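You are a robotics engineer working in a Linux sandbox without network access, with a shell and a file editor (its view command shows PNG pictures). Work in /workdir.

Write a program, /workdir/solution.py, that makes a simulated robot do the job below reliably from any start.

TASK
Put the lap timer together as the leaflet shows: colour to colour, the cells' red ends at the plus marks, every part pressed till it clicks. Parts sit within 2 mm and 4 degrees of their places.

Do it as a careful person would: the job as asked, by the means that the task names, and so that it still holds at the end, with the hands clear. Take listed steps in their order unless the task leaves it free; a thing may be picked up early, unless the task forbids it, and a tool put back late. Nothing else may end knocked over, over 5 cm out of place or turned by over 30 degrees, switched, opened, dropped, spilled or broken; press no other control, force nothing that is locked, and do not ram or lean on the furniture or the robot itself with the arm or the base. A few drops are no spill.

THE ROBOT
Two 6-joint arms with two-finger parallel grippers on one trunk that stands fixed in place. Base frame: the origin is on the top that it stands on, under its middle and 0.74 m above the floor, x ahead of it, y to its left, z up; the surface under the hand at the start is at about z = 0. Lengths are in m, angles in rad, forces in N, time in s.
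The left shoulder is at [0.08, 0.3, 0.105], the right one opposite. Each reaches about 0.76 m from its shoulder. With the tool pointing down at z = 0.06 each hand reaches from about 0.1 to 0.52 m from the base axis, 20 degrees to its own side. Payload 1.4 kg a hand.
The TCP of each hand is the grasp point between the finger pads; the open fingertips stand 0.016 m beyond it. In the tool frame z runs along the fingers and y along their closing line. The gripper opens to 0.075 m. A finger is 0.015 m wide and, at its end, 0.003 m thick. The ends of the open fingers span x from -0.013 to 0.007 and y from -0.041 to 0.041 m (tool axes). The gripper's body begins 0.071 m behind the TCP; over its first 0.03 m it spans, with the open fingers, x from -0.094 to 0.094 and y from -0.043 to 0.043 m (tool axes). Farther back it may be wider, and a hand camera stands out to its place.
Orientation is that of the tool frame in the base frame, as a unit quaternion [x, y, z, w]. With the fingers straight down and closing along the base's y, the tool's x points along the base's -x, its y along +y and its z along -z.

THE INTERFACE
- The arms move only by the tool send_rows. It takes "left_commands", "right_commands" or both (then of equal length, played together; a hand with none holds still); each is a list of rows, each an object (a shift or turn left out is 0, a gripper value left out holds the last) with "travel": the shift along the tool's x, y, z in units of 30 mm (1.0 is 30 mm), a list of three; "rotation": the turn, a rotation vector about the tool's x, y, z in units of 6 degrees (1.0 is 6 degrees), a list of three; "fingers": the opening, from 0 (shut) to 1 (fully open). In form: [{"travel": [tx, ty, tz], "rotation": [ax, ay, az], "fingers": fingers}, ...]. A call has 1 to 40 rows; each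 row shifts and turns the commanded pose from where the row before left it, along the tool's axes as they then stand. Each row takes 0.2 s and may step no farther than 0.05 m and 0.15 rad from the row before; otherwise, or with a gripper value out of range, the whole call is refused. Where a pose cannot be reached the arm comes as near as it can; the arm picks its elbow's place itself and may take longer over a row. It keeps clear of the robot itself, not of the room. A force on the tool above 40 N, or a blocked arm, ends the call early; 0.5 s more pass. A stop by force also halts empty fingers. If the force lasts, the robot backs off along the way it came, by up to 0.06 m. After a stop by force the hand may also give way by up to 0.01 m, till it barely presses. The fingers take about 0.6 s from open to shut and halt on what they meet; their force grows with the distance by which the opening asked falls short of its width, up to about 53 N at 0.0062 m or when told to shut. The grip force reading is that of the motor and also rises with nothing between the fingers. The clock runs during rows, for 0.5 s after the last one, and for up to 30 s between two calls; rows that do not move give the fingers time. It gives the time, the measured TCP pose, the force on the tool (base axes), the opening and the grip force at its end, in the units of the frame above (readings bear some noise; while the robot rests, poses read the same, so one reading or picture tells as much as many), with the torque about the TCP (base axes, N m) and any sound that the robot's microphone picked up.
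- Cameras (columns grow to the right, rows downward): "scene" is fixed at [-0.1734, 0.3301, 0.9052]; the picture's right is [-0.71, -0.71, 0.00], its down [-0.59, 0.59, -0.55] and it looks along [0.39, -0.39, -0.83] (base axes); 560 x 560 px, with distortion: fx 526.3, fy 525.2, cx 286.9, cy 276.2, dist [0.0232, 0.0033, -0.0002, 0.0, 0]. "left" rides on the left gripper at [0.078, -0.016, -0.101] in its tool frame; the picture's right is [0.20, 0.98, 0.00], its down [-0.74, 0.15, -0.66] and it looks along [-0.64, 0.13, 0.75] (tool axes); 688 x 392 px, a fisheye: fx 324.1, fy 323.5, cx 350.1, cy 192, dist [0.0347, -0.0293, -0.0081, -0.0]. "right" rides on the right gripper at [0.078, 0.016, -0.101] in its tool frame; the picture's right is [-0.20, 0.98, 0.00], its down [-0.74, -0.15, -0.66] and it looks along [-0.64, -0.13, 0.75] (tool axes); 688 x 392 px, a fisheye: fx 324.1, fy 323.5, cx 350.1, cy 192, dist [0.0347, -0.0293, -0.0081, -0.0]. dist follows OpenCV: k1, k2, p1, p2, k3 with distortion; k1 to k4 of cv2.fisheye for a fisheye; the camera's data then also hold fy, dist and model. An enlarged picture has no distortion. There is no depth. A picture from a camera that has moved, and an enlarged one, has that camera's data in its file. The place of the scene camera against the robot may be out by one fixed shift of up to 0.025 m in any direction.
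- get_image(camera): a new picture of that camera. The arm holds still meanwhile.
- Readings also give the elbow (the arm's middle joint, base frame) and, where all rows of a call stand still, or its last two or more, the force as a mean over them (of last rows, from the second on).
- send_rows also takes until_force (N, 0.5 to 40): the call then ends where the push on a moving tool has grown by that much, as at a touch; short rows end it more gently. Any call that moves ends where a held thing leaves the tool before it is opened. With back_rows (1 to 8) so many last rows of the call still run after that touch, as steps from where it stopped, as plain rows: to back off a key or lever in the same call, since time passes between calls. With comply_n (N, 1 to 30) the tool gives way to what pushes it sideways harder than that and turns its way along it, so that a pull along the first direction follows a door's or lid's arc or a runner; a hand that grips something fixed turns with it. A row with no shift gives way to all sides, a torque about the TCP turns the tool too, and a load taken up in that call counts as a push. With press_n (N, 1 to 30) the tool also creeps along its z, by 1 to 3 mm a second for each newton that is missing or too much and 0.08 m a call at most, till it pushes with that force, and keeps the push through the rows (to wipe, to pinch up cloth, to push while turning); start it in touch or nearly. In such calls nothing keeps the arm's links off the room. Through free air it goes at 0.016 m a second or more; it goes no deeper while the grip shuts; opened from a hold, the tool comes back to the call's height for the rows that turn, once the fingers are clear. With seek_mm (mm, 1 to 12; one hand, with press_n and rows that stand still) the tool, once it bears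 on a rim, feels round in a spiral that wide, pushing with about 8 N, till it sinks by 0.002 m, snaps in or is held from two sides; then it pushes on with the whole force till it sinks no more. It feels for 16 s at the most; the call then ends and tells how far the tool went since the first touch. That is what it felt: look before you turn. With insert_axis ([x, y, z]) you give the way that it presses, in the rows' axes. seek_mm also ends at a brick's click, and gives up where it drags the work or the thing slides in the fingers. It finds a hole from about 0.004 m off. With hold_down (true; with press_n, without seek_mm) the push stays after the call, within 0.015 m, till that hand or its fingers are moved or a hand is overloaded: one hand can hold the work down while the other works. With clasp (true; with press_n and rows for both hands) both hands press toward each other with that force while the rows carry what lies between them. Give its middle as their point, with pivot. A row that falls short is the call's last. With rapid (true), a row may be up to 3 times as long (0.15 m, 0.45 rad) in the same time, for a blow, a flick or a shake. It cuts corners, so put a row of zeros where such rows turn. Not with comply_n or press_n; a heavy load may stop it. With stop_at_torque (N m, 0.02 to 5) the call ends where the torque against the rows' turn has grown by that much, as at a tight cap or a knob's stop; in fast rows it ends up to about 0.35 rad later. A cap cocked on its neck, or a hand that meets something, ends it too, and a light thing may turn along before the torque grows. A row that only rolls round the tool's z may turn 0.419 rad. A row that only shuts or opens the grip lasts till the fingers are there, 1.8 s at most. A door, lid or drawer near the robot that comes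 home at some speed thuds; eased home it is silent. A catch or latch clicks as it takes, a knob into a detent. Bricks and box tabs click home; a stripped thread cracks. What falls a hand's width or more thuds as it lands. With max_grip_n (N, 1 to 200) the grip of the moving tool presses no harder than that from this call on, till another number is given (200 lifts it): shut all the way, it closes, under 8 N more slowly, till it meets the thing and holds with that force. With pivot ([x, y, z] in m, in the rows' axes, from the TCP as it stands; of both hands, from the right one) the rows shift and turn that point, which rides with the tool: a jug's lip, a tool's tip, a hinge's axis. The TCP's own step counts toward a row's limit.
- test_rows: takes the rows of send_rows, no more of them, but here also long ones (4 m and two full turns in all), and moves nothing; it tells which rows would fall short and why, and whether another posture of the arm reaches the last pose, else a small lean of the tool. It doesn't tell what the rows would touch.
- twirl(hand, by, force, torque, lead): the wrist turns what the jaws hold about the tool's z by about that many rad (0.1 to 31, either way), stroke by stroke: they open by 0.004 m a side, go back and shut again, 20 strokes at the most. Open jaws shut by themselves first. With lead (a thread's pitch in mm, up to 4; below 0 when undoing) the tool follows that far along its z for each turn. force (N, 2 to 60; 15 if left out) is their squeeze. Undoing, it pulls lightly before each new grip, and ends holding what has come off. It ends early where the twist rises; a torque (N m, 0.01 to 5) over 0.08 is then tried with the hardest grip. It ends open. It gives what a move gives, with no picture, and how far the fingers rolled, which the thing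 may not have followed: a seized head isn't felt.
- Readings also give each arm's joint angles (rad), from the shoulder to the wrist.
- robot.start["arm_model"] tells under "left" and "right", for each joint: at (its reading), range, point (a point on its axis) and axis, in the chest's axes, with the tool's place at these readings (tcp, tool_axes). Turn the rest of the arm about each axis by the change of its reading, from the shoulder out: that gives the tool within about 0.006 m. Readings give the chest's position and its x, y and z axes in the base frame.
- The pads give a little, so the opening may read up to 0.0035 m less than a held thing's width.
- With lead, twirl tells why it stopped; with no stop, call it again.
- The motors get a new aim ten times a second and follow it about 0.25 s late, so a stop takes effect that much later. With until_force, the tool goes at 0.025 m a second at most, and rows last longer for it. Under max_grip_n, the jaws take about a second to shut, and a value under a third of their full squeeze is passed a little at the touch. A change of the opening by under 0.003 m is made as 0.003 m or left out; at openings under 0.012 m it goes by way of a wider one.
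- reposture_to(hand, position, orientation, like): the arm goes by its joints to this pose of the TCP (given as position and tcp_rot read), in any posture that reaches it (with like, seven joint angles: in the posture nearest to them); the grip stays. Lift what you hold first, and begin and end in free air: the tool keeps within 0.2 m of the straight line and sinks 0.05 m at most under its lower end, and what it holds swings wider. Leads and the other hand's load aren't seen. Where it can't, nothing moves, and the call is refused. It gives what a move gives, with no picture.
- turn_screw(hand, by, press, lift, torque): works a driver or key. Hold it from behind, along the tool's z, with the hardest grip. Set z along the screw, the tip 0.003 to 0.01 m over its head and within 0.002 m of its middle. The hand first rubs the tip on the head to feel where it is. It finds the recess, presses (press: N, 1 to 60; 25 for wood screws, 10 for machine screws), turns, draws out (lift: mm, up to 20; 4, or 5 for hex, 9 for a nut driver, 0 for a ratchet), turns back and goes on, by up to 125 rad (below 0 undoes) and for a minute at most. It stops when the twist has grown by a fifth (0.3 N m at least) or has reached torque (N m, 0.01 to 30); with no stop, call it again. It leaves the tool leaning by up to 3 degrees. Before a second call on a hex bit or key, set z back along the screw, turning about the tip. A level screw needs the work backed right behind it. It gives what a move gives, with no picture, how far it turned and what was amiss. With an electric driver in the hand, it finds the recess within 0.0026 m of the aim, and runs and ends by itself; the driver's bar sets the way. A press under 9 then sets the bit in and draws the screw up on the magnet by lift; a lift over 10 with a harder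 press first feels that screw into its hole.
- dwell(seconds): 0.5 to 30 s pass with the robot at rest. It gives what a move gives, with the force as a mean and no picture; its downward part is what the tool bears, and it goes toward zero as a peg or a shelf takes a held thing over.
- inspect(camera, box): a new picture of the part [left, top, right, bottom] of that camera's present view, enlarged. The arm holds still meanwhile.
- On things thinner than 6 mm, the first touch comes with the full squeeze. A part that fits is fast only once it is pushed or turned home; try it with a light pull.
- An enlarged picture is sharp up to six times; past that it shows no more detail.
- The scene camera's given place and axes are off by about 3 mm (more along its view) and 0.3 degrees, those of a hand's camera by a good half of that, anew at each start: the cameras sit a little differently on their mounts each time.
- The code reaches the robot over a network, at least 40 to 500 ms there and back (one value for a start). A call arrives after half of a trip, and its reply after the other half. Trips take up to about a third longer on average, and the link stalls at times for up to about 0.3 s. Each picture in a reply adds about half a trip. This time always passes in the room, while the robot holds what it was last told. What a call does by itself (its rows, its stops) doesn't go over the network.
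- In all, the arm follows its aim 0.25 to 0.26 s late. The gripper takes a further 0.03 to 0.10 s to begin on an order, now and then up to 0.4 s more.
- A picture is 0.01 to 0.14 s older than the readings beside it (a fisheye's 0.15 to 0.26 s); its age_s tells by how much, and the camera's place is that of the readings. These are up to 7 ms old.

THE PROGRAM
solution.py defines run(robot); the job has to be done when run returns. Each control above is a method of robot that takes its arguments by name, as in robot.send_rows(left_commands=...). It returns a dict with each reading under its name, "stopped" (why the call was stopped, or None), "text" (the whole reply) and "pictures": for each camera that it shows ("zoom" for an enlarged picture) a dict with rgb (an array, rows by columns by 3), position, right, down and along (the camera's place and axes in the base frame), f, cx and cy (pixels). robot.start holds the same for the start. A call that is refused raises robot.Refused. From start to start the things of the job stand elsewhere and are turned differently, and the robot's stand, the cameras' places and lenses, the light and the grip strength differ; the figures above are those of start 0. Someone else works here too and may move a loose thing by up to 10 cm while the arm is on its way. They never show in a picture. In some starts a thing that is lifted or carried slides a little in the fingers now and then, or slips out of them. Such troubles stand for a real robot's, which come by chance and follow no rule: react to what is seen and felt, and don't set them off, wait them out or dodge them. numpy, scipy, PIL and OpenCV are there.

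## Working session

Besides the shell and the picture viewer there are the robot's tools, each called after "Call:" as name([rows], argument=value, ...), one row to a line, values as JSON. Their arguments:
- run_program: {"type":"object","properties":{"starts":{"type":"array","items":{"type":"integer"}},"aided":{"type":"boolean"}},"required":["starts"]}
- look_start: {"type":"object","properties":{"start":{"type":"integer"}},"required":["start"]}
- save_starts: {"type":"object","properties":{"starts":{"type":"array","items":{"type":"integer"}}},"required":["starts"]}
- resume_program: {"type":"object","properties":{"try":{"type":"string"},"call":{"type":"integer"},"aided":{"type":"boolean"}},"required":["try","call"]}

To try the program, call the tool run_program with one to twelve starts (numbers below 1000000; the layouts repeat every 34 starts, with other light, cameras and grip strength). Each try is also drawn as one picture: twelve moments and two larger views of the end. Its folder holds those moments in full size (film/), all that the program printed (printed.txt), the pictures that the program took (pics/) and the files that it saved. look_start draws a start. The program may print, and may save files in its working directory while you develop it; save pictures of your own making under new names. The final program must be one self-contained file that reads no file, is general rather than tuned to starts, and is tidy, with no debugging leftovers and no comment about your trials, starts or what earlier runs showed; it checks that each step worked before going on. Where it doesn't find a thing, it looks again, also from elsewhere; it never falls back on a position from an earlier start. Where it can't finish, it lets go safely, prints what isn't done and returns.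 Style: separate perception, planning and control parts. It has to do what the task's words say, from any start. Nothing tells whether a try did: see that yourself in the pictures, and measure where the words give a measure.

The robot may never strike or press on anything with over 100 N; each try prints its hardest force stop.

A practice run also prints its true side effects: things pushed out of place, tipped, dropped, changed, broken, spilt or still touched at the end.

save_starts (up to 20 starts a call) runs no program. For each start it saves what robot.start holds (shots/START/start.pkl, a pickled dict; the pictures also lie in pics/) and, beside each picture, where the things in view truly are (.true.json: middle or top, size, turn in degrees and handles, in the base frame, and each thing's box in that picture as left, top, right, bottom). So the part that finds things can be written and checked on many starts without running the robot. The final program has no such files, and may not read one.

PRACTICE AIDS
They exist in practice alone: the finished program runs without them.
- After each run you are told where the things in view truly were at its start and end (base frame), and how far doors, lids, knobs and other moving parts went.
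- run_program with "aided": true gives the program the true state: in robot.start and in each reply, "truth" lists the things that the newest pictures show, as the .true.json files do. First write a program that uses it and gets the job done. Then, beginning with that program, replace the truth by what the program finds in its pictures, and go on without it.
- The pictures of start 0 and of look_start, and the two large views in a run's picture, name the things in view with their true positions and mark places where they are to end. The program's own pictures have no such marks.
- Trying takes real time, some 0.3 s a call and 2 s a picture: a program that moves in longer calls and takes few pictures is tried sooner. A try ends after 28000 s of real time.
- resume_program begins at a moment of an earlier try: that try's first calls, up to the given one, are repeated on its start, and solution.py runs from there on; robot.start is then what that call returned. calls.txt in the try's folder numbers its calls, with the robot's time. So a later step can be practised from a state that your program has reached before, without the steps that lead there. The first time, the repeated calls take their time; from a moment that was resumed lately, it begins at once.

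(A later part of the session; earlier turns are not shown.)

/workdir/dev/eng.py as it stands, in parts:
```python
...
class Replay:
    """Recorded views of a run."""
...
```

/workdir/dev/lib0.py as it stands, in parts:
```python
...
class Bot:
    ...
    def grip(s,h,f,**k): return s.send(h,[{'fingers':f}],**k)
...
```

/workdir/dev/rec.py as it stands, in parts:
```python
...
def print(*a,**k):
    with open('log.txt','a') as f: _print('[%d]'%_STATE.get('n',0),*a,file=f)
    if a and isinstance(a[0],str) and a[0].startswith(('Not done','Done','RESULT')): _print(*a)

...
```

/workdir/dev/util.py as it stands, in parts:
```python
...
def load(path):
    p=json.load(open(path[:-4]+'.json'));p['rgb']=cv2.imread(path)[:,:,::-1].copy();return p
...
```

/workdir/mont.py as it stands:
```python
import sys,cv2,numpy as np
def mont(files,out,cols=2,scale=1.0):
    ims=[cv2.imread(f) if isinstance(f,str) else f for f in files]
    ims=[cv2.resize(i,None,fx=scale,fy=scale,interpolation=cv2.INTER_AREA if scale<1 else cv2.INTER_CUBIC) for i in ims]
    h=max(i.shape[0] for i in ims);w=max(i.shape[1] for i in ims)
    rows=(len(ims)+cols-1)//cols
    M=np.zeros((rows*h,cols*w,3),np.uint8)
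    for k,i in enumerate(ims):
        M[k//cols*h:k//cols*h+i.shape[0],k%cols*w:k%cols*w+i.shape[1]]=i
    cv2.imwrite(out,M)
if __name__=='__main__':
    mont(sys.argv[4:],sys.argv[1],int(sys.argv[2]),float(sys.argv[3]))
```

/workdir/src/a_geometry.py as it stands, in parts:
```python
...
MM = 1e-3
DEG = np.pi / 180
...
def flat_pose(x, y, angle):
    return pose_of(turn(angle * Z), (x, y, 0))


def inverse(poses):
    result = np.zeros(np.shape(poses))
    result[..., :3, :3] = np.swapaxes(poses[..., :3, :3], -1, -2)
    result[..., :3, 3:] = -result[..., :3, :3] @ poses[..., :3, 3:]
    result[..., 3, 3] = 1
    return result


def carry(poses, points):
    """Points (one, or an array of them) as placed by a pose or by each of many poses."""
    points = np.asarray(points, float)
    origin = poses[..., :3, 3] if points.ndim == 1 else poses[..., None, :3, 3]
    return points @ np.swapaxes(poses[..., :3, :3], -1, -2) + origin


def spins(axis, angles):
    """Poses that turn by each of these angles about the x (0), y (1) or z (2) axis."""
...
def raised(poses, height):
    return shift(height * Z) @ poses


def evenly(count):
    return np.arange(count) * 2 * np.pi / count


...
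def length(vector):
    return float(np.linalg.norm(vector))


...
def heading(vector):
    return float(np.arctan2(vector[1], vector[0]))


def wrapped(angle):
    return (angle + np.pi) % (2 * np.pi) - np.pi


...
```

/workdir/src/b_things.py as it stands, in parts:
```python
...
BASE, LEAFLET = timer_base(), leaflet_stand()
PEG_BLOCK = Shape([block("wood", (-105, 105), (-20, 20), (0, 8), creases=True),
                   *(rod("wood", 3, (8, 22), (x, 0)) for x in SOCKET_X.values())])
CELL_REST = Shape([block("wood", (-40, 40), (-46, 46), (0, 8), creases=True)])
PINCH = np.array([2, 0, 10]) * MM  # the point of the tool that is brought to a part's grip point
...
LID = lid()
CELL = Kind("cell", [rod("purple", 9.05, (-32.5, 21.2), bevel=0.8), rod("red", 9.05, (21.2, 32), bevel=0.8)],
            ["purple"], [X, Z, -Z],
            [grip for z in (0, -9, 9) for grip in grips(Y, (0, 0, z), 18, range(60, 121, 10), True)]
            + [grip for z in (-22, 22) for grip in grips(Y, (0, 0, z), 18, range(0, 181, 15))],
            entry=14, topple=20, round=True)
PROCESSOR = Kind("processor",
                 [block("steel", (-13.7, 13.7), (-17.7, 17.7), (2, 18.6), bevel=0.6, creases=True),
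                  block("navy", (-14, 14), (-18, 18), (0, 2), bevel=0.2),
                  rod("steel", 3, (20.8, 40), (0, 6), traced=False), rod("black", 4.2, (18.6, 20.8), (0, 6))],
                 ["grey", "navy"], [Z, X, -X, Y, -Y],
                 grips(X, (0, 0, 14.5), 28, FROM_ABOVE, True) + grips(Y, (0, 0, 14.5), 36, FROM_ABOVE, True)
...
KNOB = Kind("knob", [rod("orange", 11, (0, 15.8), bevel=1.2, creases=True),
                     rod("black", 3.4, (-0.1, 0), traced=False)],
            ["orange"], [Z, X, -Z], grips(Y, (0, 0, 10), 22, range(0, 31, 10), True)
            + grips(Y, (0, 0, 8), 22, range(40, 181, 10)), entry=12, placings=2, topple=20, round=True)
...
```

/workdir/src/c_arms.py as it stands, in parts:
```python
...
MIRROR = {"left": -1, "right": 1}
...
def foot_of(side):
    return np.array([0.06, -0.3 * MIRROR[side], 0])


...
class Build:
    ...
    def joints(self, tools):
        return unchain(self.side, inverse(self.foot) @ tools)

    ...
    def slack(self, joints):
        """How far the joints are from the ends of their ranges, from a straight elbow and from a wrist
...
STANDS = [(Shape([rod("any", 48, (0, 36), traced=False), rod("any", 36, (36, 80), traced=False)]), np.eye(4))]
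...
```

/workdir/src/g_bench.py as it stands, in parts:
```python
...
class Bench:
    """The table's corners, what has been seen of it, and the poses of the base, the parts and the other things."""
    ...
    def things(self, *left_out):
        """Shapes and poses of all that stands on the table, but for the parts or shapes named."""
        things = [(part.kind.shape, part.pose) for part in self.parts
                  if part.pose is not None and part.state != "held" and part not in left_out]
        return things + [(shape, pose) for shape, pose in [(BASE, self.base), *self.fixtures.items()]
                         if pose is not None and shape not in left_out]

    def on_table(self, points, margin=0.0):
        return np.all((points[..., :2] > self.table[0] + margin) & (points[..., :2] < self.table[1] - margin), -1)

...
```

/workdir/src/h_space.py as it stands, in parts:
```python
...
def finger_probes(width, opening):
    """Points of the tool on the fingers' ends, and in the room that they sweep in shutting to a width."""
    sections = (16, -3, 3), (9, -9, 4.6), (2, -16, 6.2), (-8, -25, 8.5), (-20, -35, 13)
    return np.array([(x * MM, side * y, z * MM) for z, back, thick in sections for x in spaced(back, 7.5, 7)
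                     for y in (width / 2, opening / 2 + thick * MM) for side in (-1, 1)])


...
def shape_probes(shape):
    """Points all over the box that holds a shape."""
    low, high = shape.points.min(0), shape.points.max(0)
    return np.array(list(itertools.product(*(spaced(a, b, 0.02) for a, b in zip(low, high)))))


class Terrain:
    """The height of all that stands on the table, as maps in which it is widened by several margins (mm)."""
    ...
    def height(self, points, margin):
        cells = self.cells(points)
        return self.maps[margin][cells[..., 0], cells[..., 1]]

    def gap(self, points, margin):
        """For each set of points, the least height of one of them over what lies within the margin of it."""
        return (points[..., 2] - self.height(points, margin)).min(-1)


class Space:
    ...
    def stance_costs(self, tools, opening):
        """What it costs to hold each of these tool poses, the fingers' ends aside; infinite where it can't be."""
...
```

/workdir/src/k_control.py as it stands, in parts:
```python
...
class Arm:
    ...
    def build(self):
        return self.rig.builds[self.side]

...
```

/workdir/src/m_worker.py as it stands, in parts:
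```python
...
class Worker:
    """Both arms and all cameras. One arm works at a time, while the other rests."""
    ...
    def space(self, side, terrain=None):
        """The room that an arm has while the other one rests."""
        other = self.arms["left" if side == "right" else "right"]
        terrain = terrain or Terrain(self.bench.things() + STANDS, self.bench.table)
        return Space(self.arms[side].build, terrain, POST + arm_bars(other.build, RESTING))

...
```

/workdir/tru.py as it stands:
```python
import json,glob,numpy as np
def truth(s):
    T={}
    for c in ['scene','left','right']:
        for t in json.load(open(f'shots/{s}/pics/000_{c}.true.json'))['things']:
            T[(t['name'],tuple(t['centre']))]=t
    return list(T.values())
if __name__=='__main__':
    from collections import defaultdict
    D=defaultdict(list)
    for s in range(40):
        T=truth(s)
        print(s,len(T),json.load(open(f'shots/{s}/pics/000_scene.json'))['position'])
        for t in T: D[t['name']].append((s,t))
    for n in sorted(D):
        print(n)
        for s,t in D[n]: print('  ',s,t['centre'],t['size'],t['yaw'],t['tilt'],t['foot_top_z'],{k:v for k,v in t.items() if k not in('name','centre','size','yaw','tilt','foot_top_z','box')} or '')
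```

View /workdir/v/f6.png

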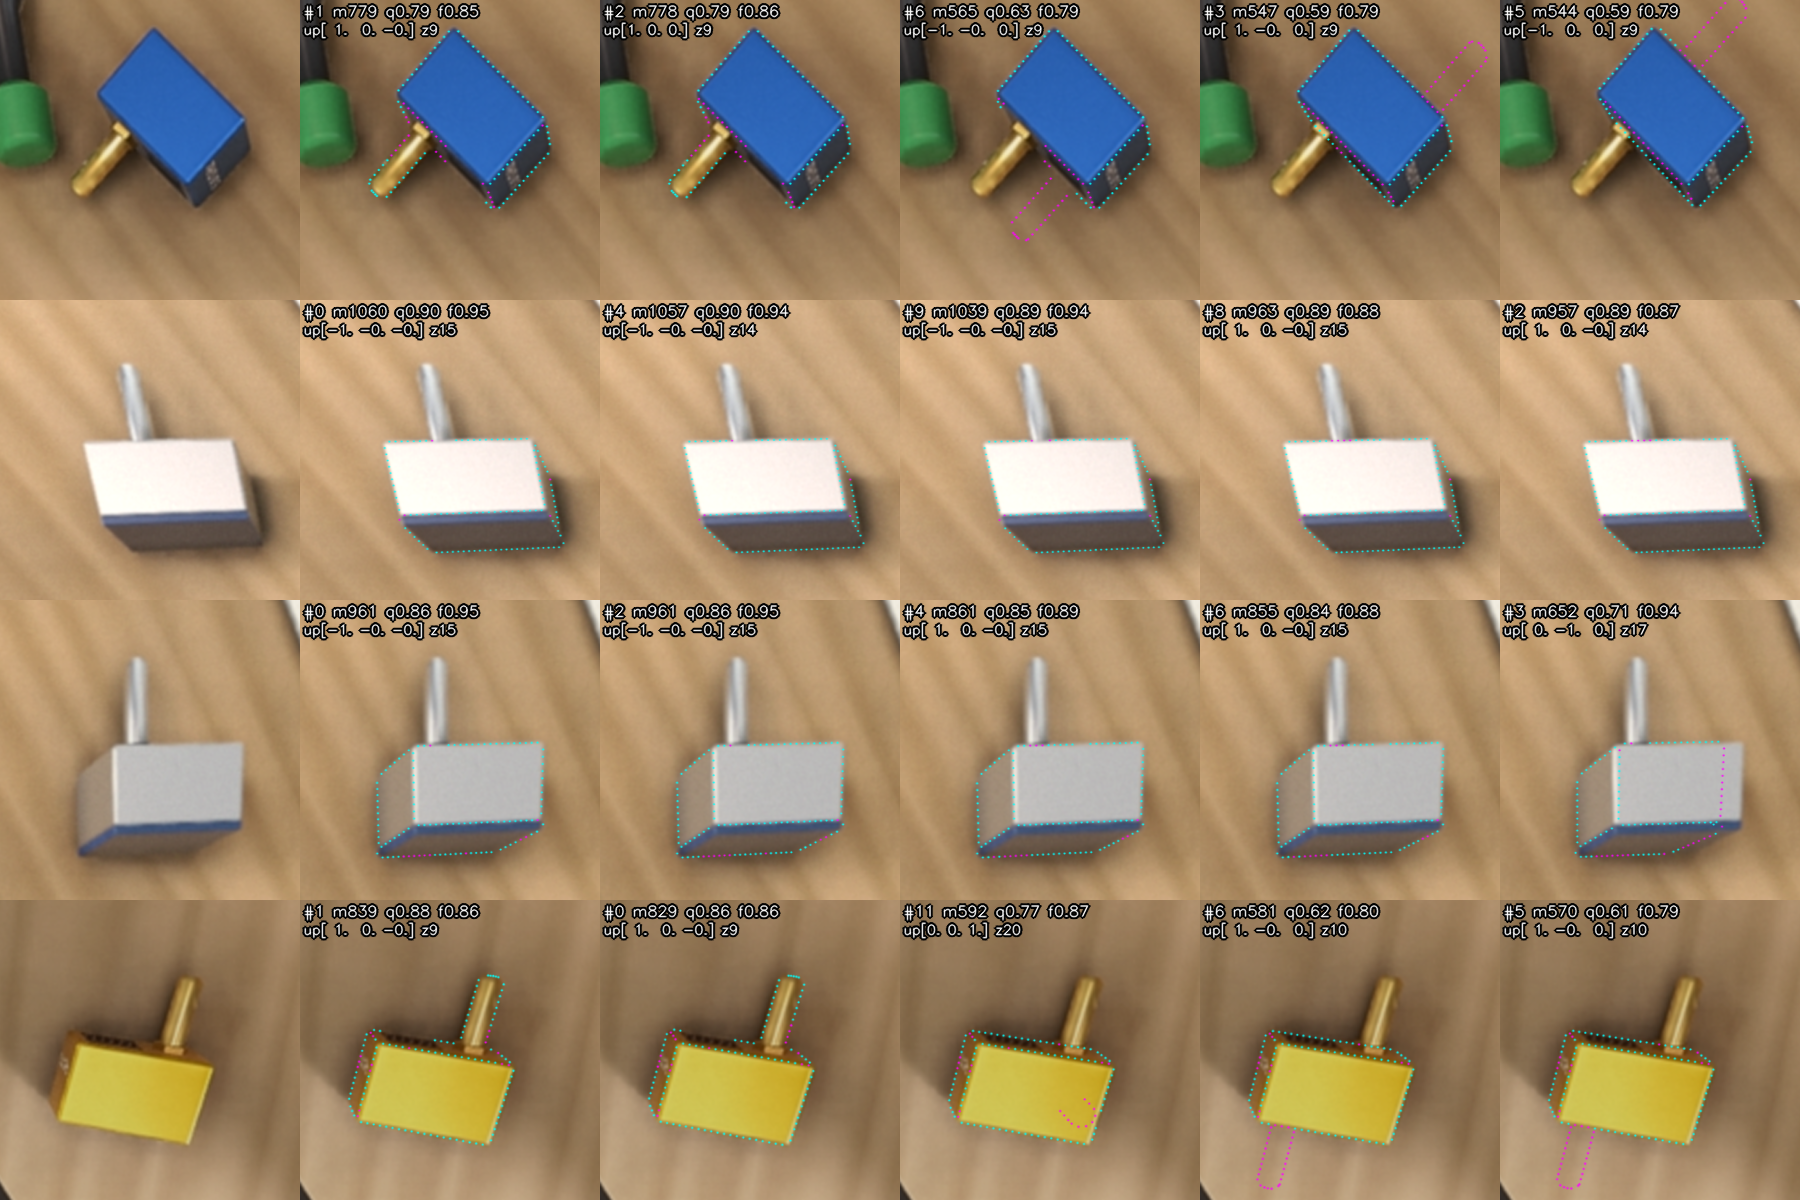

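```bash
cd /workdir && cat > src/i_routes.py <<'EOF'


# ======================================================================================
# Planning: which arm and grip take a part to its seat, and where it is set down on the way
# ======================================================================================

HOVER = 0.05


def turnings(kind, pose):
    """The poses, all alike to look at, in which a part's grips are worth trying."""
    if not kind.round:
        return pose[None]
    return pose @ spins(2, evenly(24) if abs(pose[2, 2]) > 0.9 else [heading(pose[2, :2])])


def hold_costs(space, tools, widths):
    """What it costs to take or leave a thing with these tool poses, and how wide the fingers may open there."""
    costs, openings = np.full(len(tools), np.inf), widths + 0.005
    chosen = np.flatnonzero((tools[:, 2, 2] < -0.3) & (np.abs(tools[:, 2, 1]) < 0.35))
    chosen = chosen[space.build.slack(space.build.joints(raised(tools[chosen], HOVER))) > 0.04]
    for width in np.unique(widths[chosen]):
        for batch in np.array_split(chosen[widths[chosen] == width], 1 + len(chosen) // 3000):
            price = np.full(len(batch), np.inf)
            for play, margin, toll in ((0.005, 0, 2.0), (0.008, 0, 1.4), (0.005, 4, 0.7), (0.014, 4, 0)):
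                clear = space.terrain.gap(carry(tools[batch], finger_probes(width, width + play)), margin) > -0.5 * MM
                price[clear], openings[batch[clear]] = toll, width + play
            batch, price = batch[np.isfinite(price)], price[np.isfinite(price)]
            costs[batch] = price + space.stance_costs(tools[batch], width + 0.014) + 2 * (1 + tools[batch, 2, 2])
    return costs, openings


def free_spots(terrain, bench, radius, near, count=14):
    """Open places of the table, spread over the room that the arms reach."""
    spots = Bench.SPOTS
    free = bench.on_table(spots, 0.06) & (terrain.height(spots, 8) < MM)
    room = np.minimum(0.01 * cv2.distanceTransform(free.astype(np.uint8), cv2.DIST_L2, 5), radius + 0.06)
    reach = np.array([np.linalg.norm(spots - foot_of(side), axis=-1) for side in MIRROR])
    merit = np.where((room > min(radius, 0.06) + 0.015) & ((reach > 0.15) & (reach < 0.55)).any(0),
                     room + 0.02 * (reach < 0.48).all(0) - 0.05 * np.linalg.norm(spots - near, axis=-1), -np.inf)
    chosen = []
    while len(chosen) < count and np.isfinite(merit.max()):
        chosen.append(spots.reshape(-1, 3)[merit.argmax()])
        merit[np.linalg.norm(spots - chosen[-1], axis=-1) < 0.07] = -np.inf
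    return np.reshape(chosen, (-1, 3))


class Move:
    """An arm, the pose of its tool, the pose of the part there, and the fingers' width and opening."""

    def __init__(self, side, tool, pose, width, opening, cost):
        self.side, self.tool, self.pose, self.width, self.opening, self.cost = side, tool, pose, width, opening, cost


class Route:
    """The costs of all ways to bring one part to its seat, for each arm and grip that may hold it.

    Without a seat, the goal is just to put the part out of the way."""

    REGRIP = 2.5

    def __init__(self, spaces, bench, part, seat):
        self.spaces, self.bench, self.kind, self.seat = spaces, bench, part.kind, seat
        self.poses = np.array([grip.pose for grip in self.kind.grips])
        self.widths = np.array([grip.width for grip in self.kind.grips])
        self.to_go = np.full((len(spaces), len(self.poses)), np.inf)
        if seat is not None:
            seating = np.array([grip.seats for grip in self.kind.grips])
            self.to_go[:, seating] = self.seat_costs(self.poses[seating], self.widths[seating])[0].min(1)
        self.places = self.stop_costs = self.worth = None
        self.depth = 0

    def costs(self, poses, grips, widths):
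        """Costs and openings for each arm, pose of the part and grip, and the tool's poses."""
        tools = poses[:, None] @ grips
        found = [hold_costs(space, tools.reshape(-1, 4, 4), np.tile(widths, len(poses))) for space in self.spaces]
        return (*np.reshape(np.swapaxes(found, 0, 1), (2, len(found), len(poses), len(grips))), tools)

    def seat_costs(self, grips, widths):
        """As costs, at the seat; there the camera should look down on the work."""
        costs, openings, tools = self.costs(turnings(self.kind, self.seat), grips, widths)
        return costs + 6 * np.clip(-tools[..., 2, 0] - 0.2, 0, 1), openings, tools

    def survey_places(self):
        kind, terrain = self.kind, self.spaces[0].terrain
        spots = free_spots(terrain, self.bench, kind.shape.radius, self.bench.base[:3, 3])
        places = np.reshape([flat_pose(x, y, angle) @ rest for x, y, _ in spots for angle in evenly(12)
                             for rest in kind.rests[:kind.placings]], (-1, 4, 4))
        self.places = places[terrain.height(carry(places, shape_probes(kind.shape)), 20).max(1, initial=0) < MM]
        self.stop_costs, self.stop_openings, _ = self.costs(self.places, self.poses, self.widths)

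    def tipping(self, grip):
        """The toll for letting a part go that is held with this grip, with the tool posed as for each known grip."""
        change = inverse(self.poses) @ grip
        angles = Rotation.from_matrix(change[:, :3, :3]).magnitude() / DEG
        alike = np.linalg.norm(carry(change, PINCH) - PINCH, axis=1) < 0.009
        return np.where(alike & (angles < max(self.kind.topple, 8) + 4), (angles / 22) ** 2, np.inf)

    def leave_costs(self, arm, grip):
        """For each place and each way to pose the tool there: the cost of leaving the part, and of all after."""
        return self.stop_costs[arm] + self.tipping(grip) + self.worth[:, None]

    def deepen(self):
        """Allow for setting the part down once more."""
        if self.places is None:
            self.survey_places()
        self.worth = self.REGRIP + (np.zeros(len(self.places)) if self.seat is None
                                    else (self.stop_costs + self.to_go[:, None]).min((0, 2)))
        leaving = (self.stop_costs + self.worth[:, None]).min(1, initial=np.inf)
        tolls = np.array([self.tipping(grip) for grip in self.poses])
        self.to_go = np.minimum(self.to_go, (leaving[:, None] + tolls).min(2))
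        self.depth += 1

    def takings(self, pose):
        """Ways to take the part from a pose, the best first."""
        poses = turnings(self.kind, pose)
        costs, openings, tools = self.costs(poses, self.poses, self.widths)
        while np.isfinite(costs).any() and self.depth < 3 and (
                (costs + self.to_go[:, None]).min() > self.REGRIP * (self.depth + 1) + 1):
            self.deepen()
        costs += self.to_go[:, None]
        return [Move(self.spaces[a].side, tools[p, g], poses[p], self.widths[g], openings[a, p, g], costs[a, p, g])
                for a, p, g in cheapest(costs)]

    def seatings(self, side, grip, width):
        """Ways to seat the part while it is held like this, the best first."""
        known = [g.pose for g in self.kind.grips if g.seats and g.width == width]
        if self.seat is None or not any(np.isfinite(self.tipping(grip)[(self.poses == g).all((1, 2))]).any()
                                        for g in known):
            return []
        costs, openings, tools = self.seat_costs(grip[None], np.array([width]))
        arm = list(MIRROR).index(side)
        return [Move(side, tools[p, 0], tools[p, 0] @ inverse(grip), width, openings[arm, p, 0], costs[arm, p, 0])
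                for p, _ in cheapest(costs[arm])]

    def leavings(self, side, grip, width):
        """Ways to set the part down on the table while it is held like this, the best first."""
        arm = list(MIRROR).index(side)
        while self.depth == 0 or (self.depth < 3 and not np.isfinite(self.leave_costs(arm, grip)).any()):
            self.deepen()
        costs, moves = self.leave_costs(arm, grip), []
        for p, g in cheapest(costs):
            tool = self.places[p] @ self.poses[g]
            tool = raised(tool, -carry(tool @ inverse(grip), self.kind.shape.points)[:, 2].min())
            moves.append(Move(side, tool, self.places[p], width, self.stop_openings[arm, p, g], costs[p, g]))
        return moves


def cheapest(costs, count=12):
    """The indices of the least finite costs."""
    order = np.argsort(costs, axis=None)[:count]
    return [np.unravel_index(i, costs.shape) for i in order if np.isfinite(costs.flat[i])]
EOF
cat > dev/lay.py <<'EOF'
# a Bench from the truth of a layout
from tru import truth
import os;os.chdir('/workdir')
def true_bench(s):
    b=Bench();T=truth(s)
    for t in T:
        c=np.array(t['centre']);n=t['name']
        if n=='timer base': b.base=flat_pose(*c[:2],t['yaw']*DEG)
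        if n=='peg block': b.fixtures[PEG_BLOCK]=flat_pose(*c[:2],t['yaw']*DEG)
        if n=='cell rest': b.fixtures[CELL_REST]=flat_pose(*c[:2],t['yaw']*DEG)
    if b.base is None: return None
    x,y=b.base[:2,3];b.table=np.array([[x-.38,y-.61],[x+.43,y+.61]])
    b.fixtures[LEAFLET]=flat_pose(x+.3,y+.17,-np.pi/2)
    for t in T:
        if 'rest' in t['name']: continue
        for p in b.parts:
            if p.pose is None and all(w in t['name'] for w in p.kind.name.split()):
                k=p.kind;yaw=t['yaw']*DEG
                rest=k.rests[0] if (k.round or k is LID) else k.rests[1]
                a=0
                if k is CELL: a=yaw-heading(rest[:3,2])
                elif k.round and k is not KNOB: a=yaw+YAW_AERIAL-heading(rest[:3,2])
                elif k is LID: a=yaw
                elif k is not KNOB: a=yaw+YAW_BOX-heading(rest[:3,2])
                p.pose=flat_pose(*t['centre'][:2],a)@rest
                p.pose[2,3]+=max(0,t['foot_top_z'][0]);break
    return b
YAW_AERIAL=YAW_BOX=0
class FakeRobot:
    def __init__(s,n): s.start=pickle.load(open(f'/workdir/shots/{n}/start.pkl','rb'))
EOF
cat > dev/t7.py <<'EOF'
exec(open('/workdir/dev/eng.py').read())
from tru import truth
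O=pickle.load(open('/tmp/c1.pkl','rb'))+pickle.load(open('/tmp/c2.pkl','rb'))
seen=set()
for run,i,name,_,_,_,pose in O:
    if (run,name) in seen or name=='knob': continue
    seen.add((run,name));T=[t for t in truth(int(run.split('start')[1])) if all(w in t['name'] for w in name.split()) and 'rest' not in t['name']]
    t=min(T,key=lambda t:length(pose[:2,3]-t['centre'][:2]))
    print(run,name,t['yaw'],t['tilt'],t['foot_top_z'],'z-heading-yaw %.0f'%(wrapped(heading(pose[:3,2])-t['yaw']*DEG)/DEG),pose[2,:3].round(1))
for r in ('5','7','11','14'):
    R=Replay('014_start'+r);q=R.recs[-1];print(q['fixtures']['LEAFLET'][:2,3]-q['base'][:2,3],heading(q['fixtures']['LEAFLET'][:3,0])/DEG,(q['table']-q['base'][:2,3]).ravel())
EOF
python dev/t7.py
```

```text
014_start5 cell -154.0 2 [0.0, 0.019] z-heading-yaw 0 [ 1. -0. -0.]
014_start5 red receiver -61.0 90 [0.0, 0.022] z-heading-yaw 9 [1. 0. 0.]
014_start5 yellow receiver -107.0 90 [0.0, 0.022] z-heading-yaw 9 [ 1. -0.  0.]
014_start5 green receiver 9.0 90 [0.0, 0.022] z-heading-yaw -10 [ 1. -0.  0.]
014_start5 blue aerial -163.0 88 [-0.004, 0.02] z-heading-yaw 99 [ 1. -0.  0.]
014_start5 blue receiver -3.0 90 [0.0, 0.022] z-heading-yaw 8 [1. 0. 0.]
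014_start5 green aerial 159.0 88 [-0.004, 0.02] z-heading-yaw -99 [1.  0.  0.1]
014_start5 red aerial -179.0 88 [-0.004, 0.02] z-heading-yaw 99 [1.  0.  0.1]
014_start5 yellow aerial 18.0 88 [-0.004, 0.02] z-heading-yaw -98 [1. 0. 0.]
014_start5 processor 56.0 90 [0.0, 0.028] z-heading-yaw -0 [-1. -0.  0.]
014_start7 cell 125.0 0 [0.0, 0.018] z-heading-yaw -0 [ 1. -0.  0.]
014_start7 blue aerial -53.0 88 [-0.002, 0.019] z-heading-yaw 179 [1. 0. 0.]
014_start7 red aerial 56.0 88 [-0.004, 0.02] z-heading-yaw 92 [ 1.  -0.   0.1]
014_start7 green aerial -15.0 88 [-0.004, 0.02] z-heading-yaw -97 [ 1.  -0.   0.1]
014_start7 blue receiver 136.0 90 [0.0, 0.022] z-heading-yaw 7 [ 1. -0.  0.]
014_start7 green receiver -44.0 90 [0.0, 0.022] z-heading-yaw 9 [ 1. -0.  0.]
014_start7 red receiver -89.0 90 [0.0, 0.022] z-heading-yaw 10 [ 1. -0. -0.]
014_start7 yellow receiver -140.0 90 [0.0, 0.022] z-heading-yaw 9 [ 1. -0.  0.]
014_start7 yellow aerial 111.0 88 [-0.004, 0.02] z-heading-yaw 97 [1.  0.  0.1]
014_start7 processor -76.0 90 [0.0, 0.028] z-heading-yaw 0 [-1.  0.  0.]
014_start11 red aerial -12.0 88 [-0.004, 0.02] z-heading-yaw 98 [1.  0.  0.1]
014_start11 processor -45.0 90 [0.0, 0.028] z-heading-yaw -1 [-1. -0.  0.]
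014_start11 yellow receiver 80.0 90 [0.0, 0.022] z-heading-yaw 8 [ 1.  0. -0.]
014_start11 blue aerial -179.0 88 [-0.002, 0.019] z-heading-yaw 180 [1. 0. 0.]
014_start11 blue receiver 77.0 90 [0.0, 0.022] z-heading-yaw 9 [ 1. -0.  0.]
014_start11 red receiver -88.0 90 [0.0, 0.022] z-heading-yaw 10 [1. 0. 0.]
014_start11 green receiver -89.0 90 [0.0, 0.022] z-heading-yaw 9 [ 1. -0.  0.]
014_start11 yellow aerial -144.0 88 [-0.004, 0.02] z-heading-yaw -97 [ 1. -0.  0.]
014_start11 green aerial 116.0 88 [-0.004, 0.02] z-heading-yaw 98 [1.  0.  0.1]
014_start11 cell 113.0 0 [0.0, 0.018] z-heading-yaw -1 [1. 0. 0.]
014_start14 red receiver -3.0 90 [0.0, 0.022] z-heading-yaw 9 [ 1. -0.  0.]
014_start14 blue receiver -63.0 90 [0.0, 0.022] z-heading-yaw 9 [ 1. -0.  0.]
014_start14 cell 33.0 0 [0.0, 0.018] z-heading-yaw 0 [ 1. -0.  0.]
014_start14 red aerial 110.0 88 [-0.004, 0.02] z-heading-yaw 98 [1.  0.  0.1]
014_start14 green aerial 7.0 74 [-0.002, 0.033] z-heading-yaw -173 [1.  0.  0.1]
014_start14 blue aerial -2.0 88 [-0.002, 0.019] z-heading-yaw 179 [1.  0.  0.1]
014_start14 yellow receiver 179.0 90 [0.0, 0.022] z-heading-yaw 9 [ 1.   0.  -0.1]
014_start14 green receiver -94.0 90 [0.0, 0.022] z-heading-yaw 9 [1. 0. 0.]
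014_start14 yellow aerial 127.0 88 [-0.004, 0.02] z-heading-yaw -98 [ 1. -0.  0.]
[0.301 0.058] -93.25166137978961 [-0.372 -0.61   0.438  0.62 ]
[0.309 0.018] -89.84087805652672 [-0.38  -0.621  0.45   0.619]
[0.314 0.037] -92.25594892291792 [-0.369 -0.611  0.431  0.599]
[0.315 0.068] -91.09840916821047 [-0.388 -0.613  0.432  0.617]
```

```bash
cd /workdir && python - <<'EOF'
s=open('dev/lay.py').read()
s=s.replace("flat_pose(x+.3,y+.17,-np.pi/2)","flat_pose(x+.31,y+.045,-np.pi/2)").replace("YAW_AERIAL-","(np.pi if 'blue' in k.name and t['foot_top_z'][1]<.0195 else 98*DEG)-").replace("YAW_BOX-","(0 if k is PROCESSOR else 9*DEG)-")
open('dev/lay.py','w').write(s)
EOF
cat > dev/t8.py <<'EOF'
exec(open('/workdir/dev/eng.py').read());exec(open('/workdir/dev/lay.py').read())
for s in eval(sys.argv[1]):
    b=true_bench(s)
    if b is None: print(s,'no base');continue
    w=Worker(FakeRobot(s),b);t0=time.process_time();out=[]
    for step in b.steps:
        for p in step:
            seat=b.base@p.seat
            if p.pose is not None:
                ter=Terrain(b.things(p)+STANDS,b.table);r=Route([w.space(k,ter) for k in MIRROR],b,p,seat);m=r.takings(p.pose)
                nm=''.join(x[0] for x in p.kind.name.split())
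                out.append('%s:%s'%(nm,'%s%.1f'%(m[0].side[0],m[0].cost) if m else 'NONE%s(%d)'%(p.pose[:2,3].round(2),np.isfinite(r.to_go).sum())))
            p.pose,p.state=seat,'seated'
    print(s,b.base[:2,3].round(2),'%.0fs'%(time.process_time()-t0),' '.join(out),flush=True)
EOF
(python dev/t8.py "range(0,6)" & python dev/t8.py "range(6,12)"; wait)
```

```text
6 no base
7 [0.3  0.13] 12s rr:l6.6 yr:l6.6 gr:l7.3 br:l4.4 c:l0.3 c:l0.0 p:r4.2 l:r2.5 ra:l1.4 ya:l1.2 ga:l1.1 ba:l1.1 k:r0.1
0 [ 0.3  -0.17] 13s rr:l6.6 yr:r8.0 gr:l6.8 br:l4.1 c:r0.2 c:NONE[ 0.23 -0.36](35) p:r4.1 l:r0.1 ra:r1.5 ya:r1.1 ga:l3.6 ba:r1.1 k:r0.1
8 [ 0.3  -0.17] 12s rr:l6.6 yr:r4.5 gr:l4.4 br:l4.1 c:r0.6 c:r0.0 p:r4.3 l:r0.0 ra:r3.7 ya:r1.3 ga:NONE[ 0.5 -0.1](40) ba:r1.2 k:r0.1
1 [0.25 0.08] 12s rr:l6.9 yr:r4.3 gr:l6.6 br:l4.3 c:l0.4 c:r0.0 p:r4.1 l:r0.1 ra:l1.3 ya:l3.6 ga:l3.6 ba:l1.9 k:r0.0
2 [0.3  0.03] 9s rr:l6.6 yr:l6.6 gr:l4.4 br:l6.6 c:NONE[ 0.17 -0.09](28) p:l4.1 l:r0.1 ra:l3.7 ga:l1.1 ba:l1.1 k:r0.0
9 [0.3  0.03] 11s rr:l6.6 yr:l6.6 gr:l4.4 br:r4.2 c:l2.3 c:l0.0 p:r4.3 l:r0.1 ra:l1.2 ya:l1.2 ga:l3.6 ba:l3.6 k:r0.0
3 [ 0.25 -0.17] 14s rr:l4.5 yr:l4.1 gr:r6.6 br:r6.8 c:r0.1 c:NONE[ 0.26 -0.39](35) p:r4.1 l:r0.1 ra:r3.6 ya:l3.6 ga:r3.6 ba:r1.8 k:r0.0
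10 [ 0.25 -0.22] 13s rr:l6.6 yr:l4.7 gr:r4.3 br:r4.3 c:r0.0 c:r0.0 p:r6.6 l:r1.1 ra:l1.9 ya:r1.1 ga:r1.7 ba:l3.6
4 [0.3  0.13] 12s rr:l4.3 yr:l6.6 gr:l6.8 br:NONE[0.51 0.45](12) c:l0.0 c:l2.5 p:r6.6 l:r2.6 ra:l4.0 ya:l4.4 ga:l1.1 ba:l3.6 k:r0.1
11 [ 0.25 -0.12] 12s rr:r4.1 yr:l4.5 gr:l6.6 br:l4.1 c:r2.6 p:r4.2 l:r2.5 ra:r4.7 ya:r1.5 ga:r1.2 ba:r4.1 k:r0.0
5 [ 0.3  -0.17] 9s rr:r4.1 yr:l4.1 gr:NONE[0.42 0.04](14) br:l4.5 c:r0.0 c:r0.0 p:r6.6 l:r2.7 ra:r1.9 ya:l1.4 ga:l3.6 ba:r1.9 k:r0.1
```

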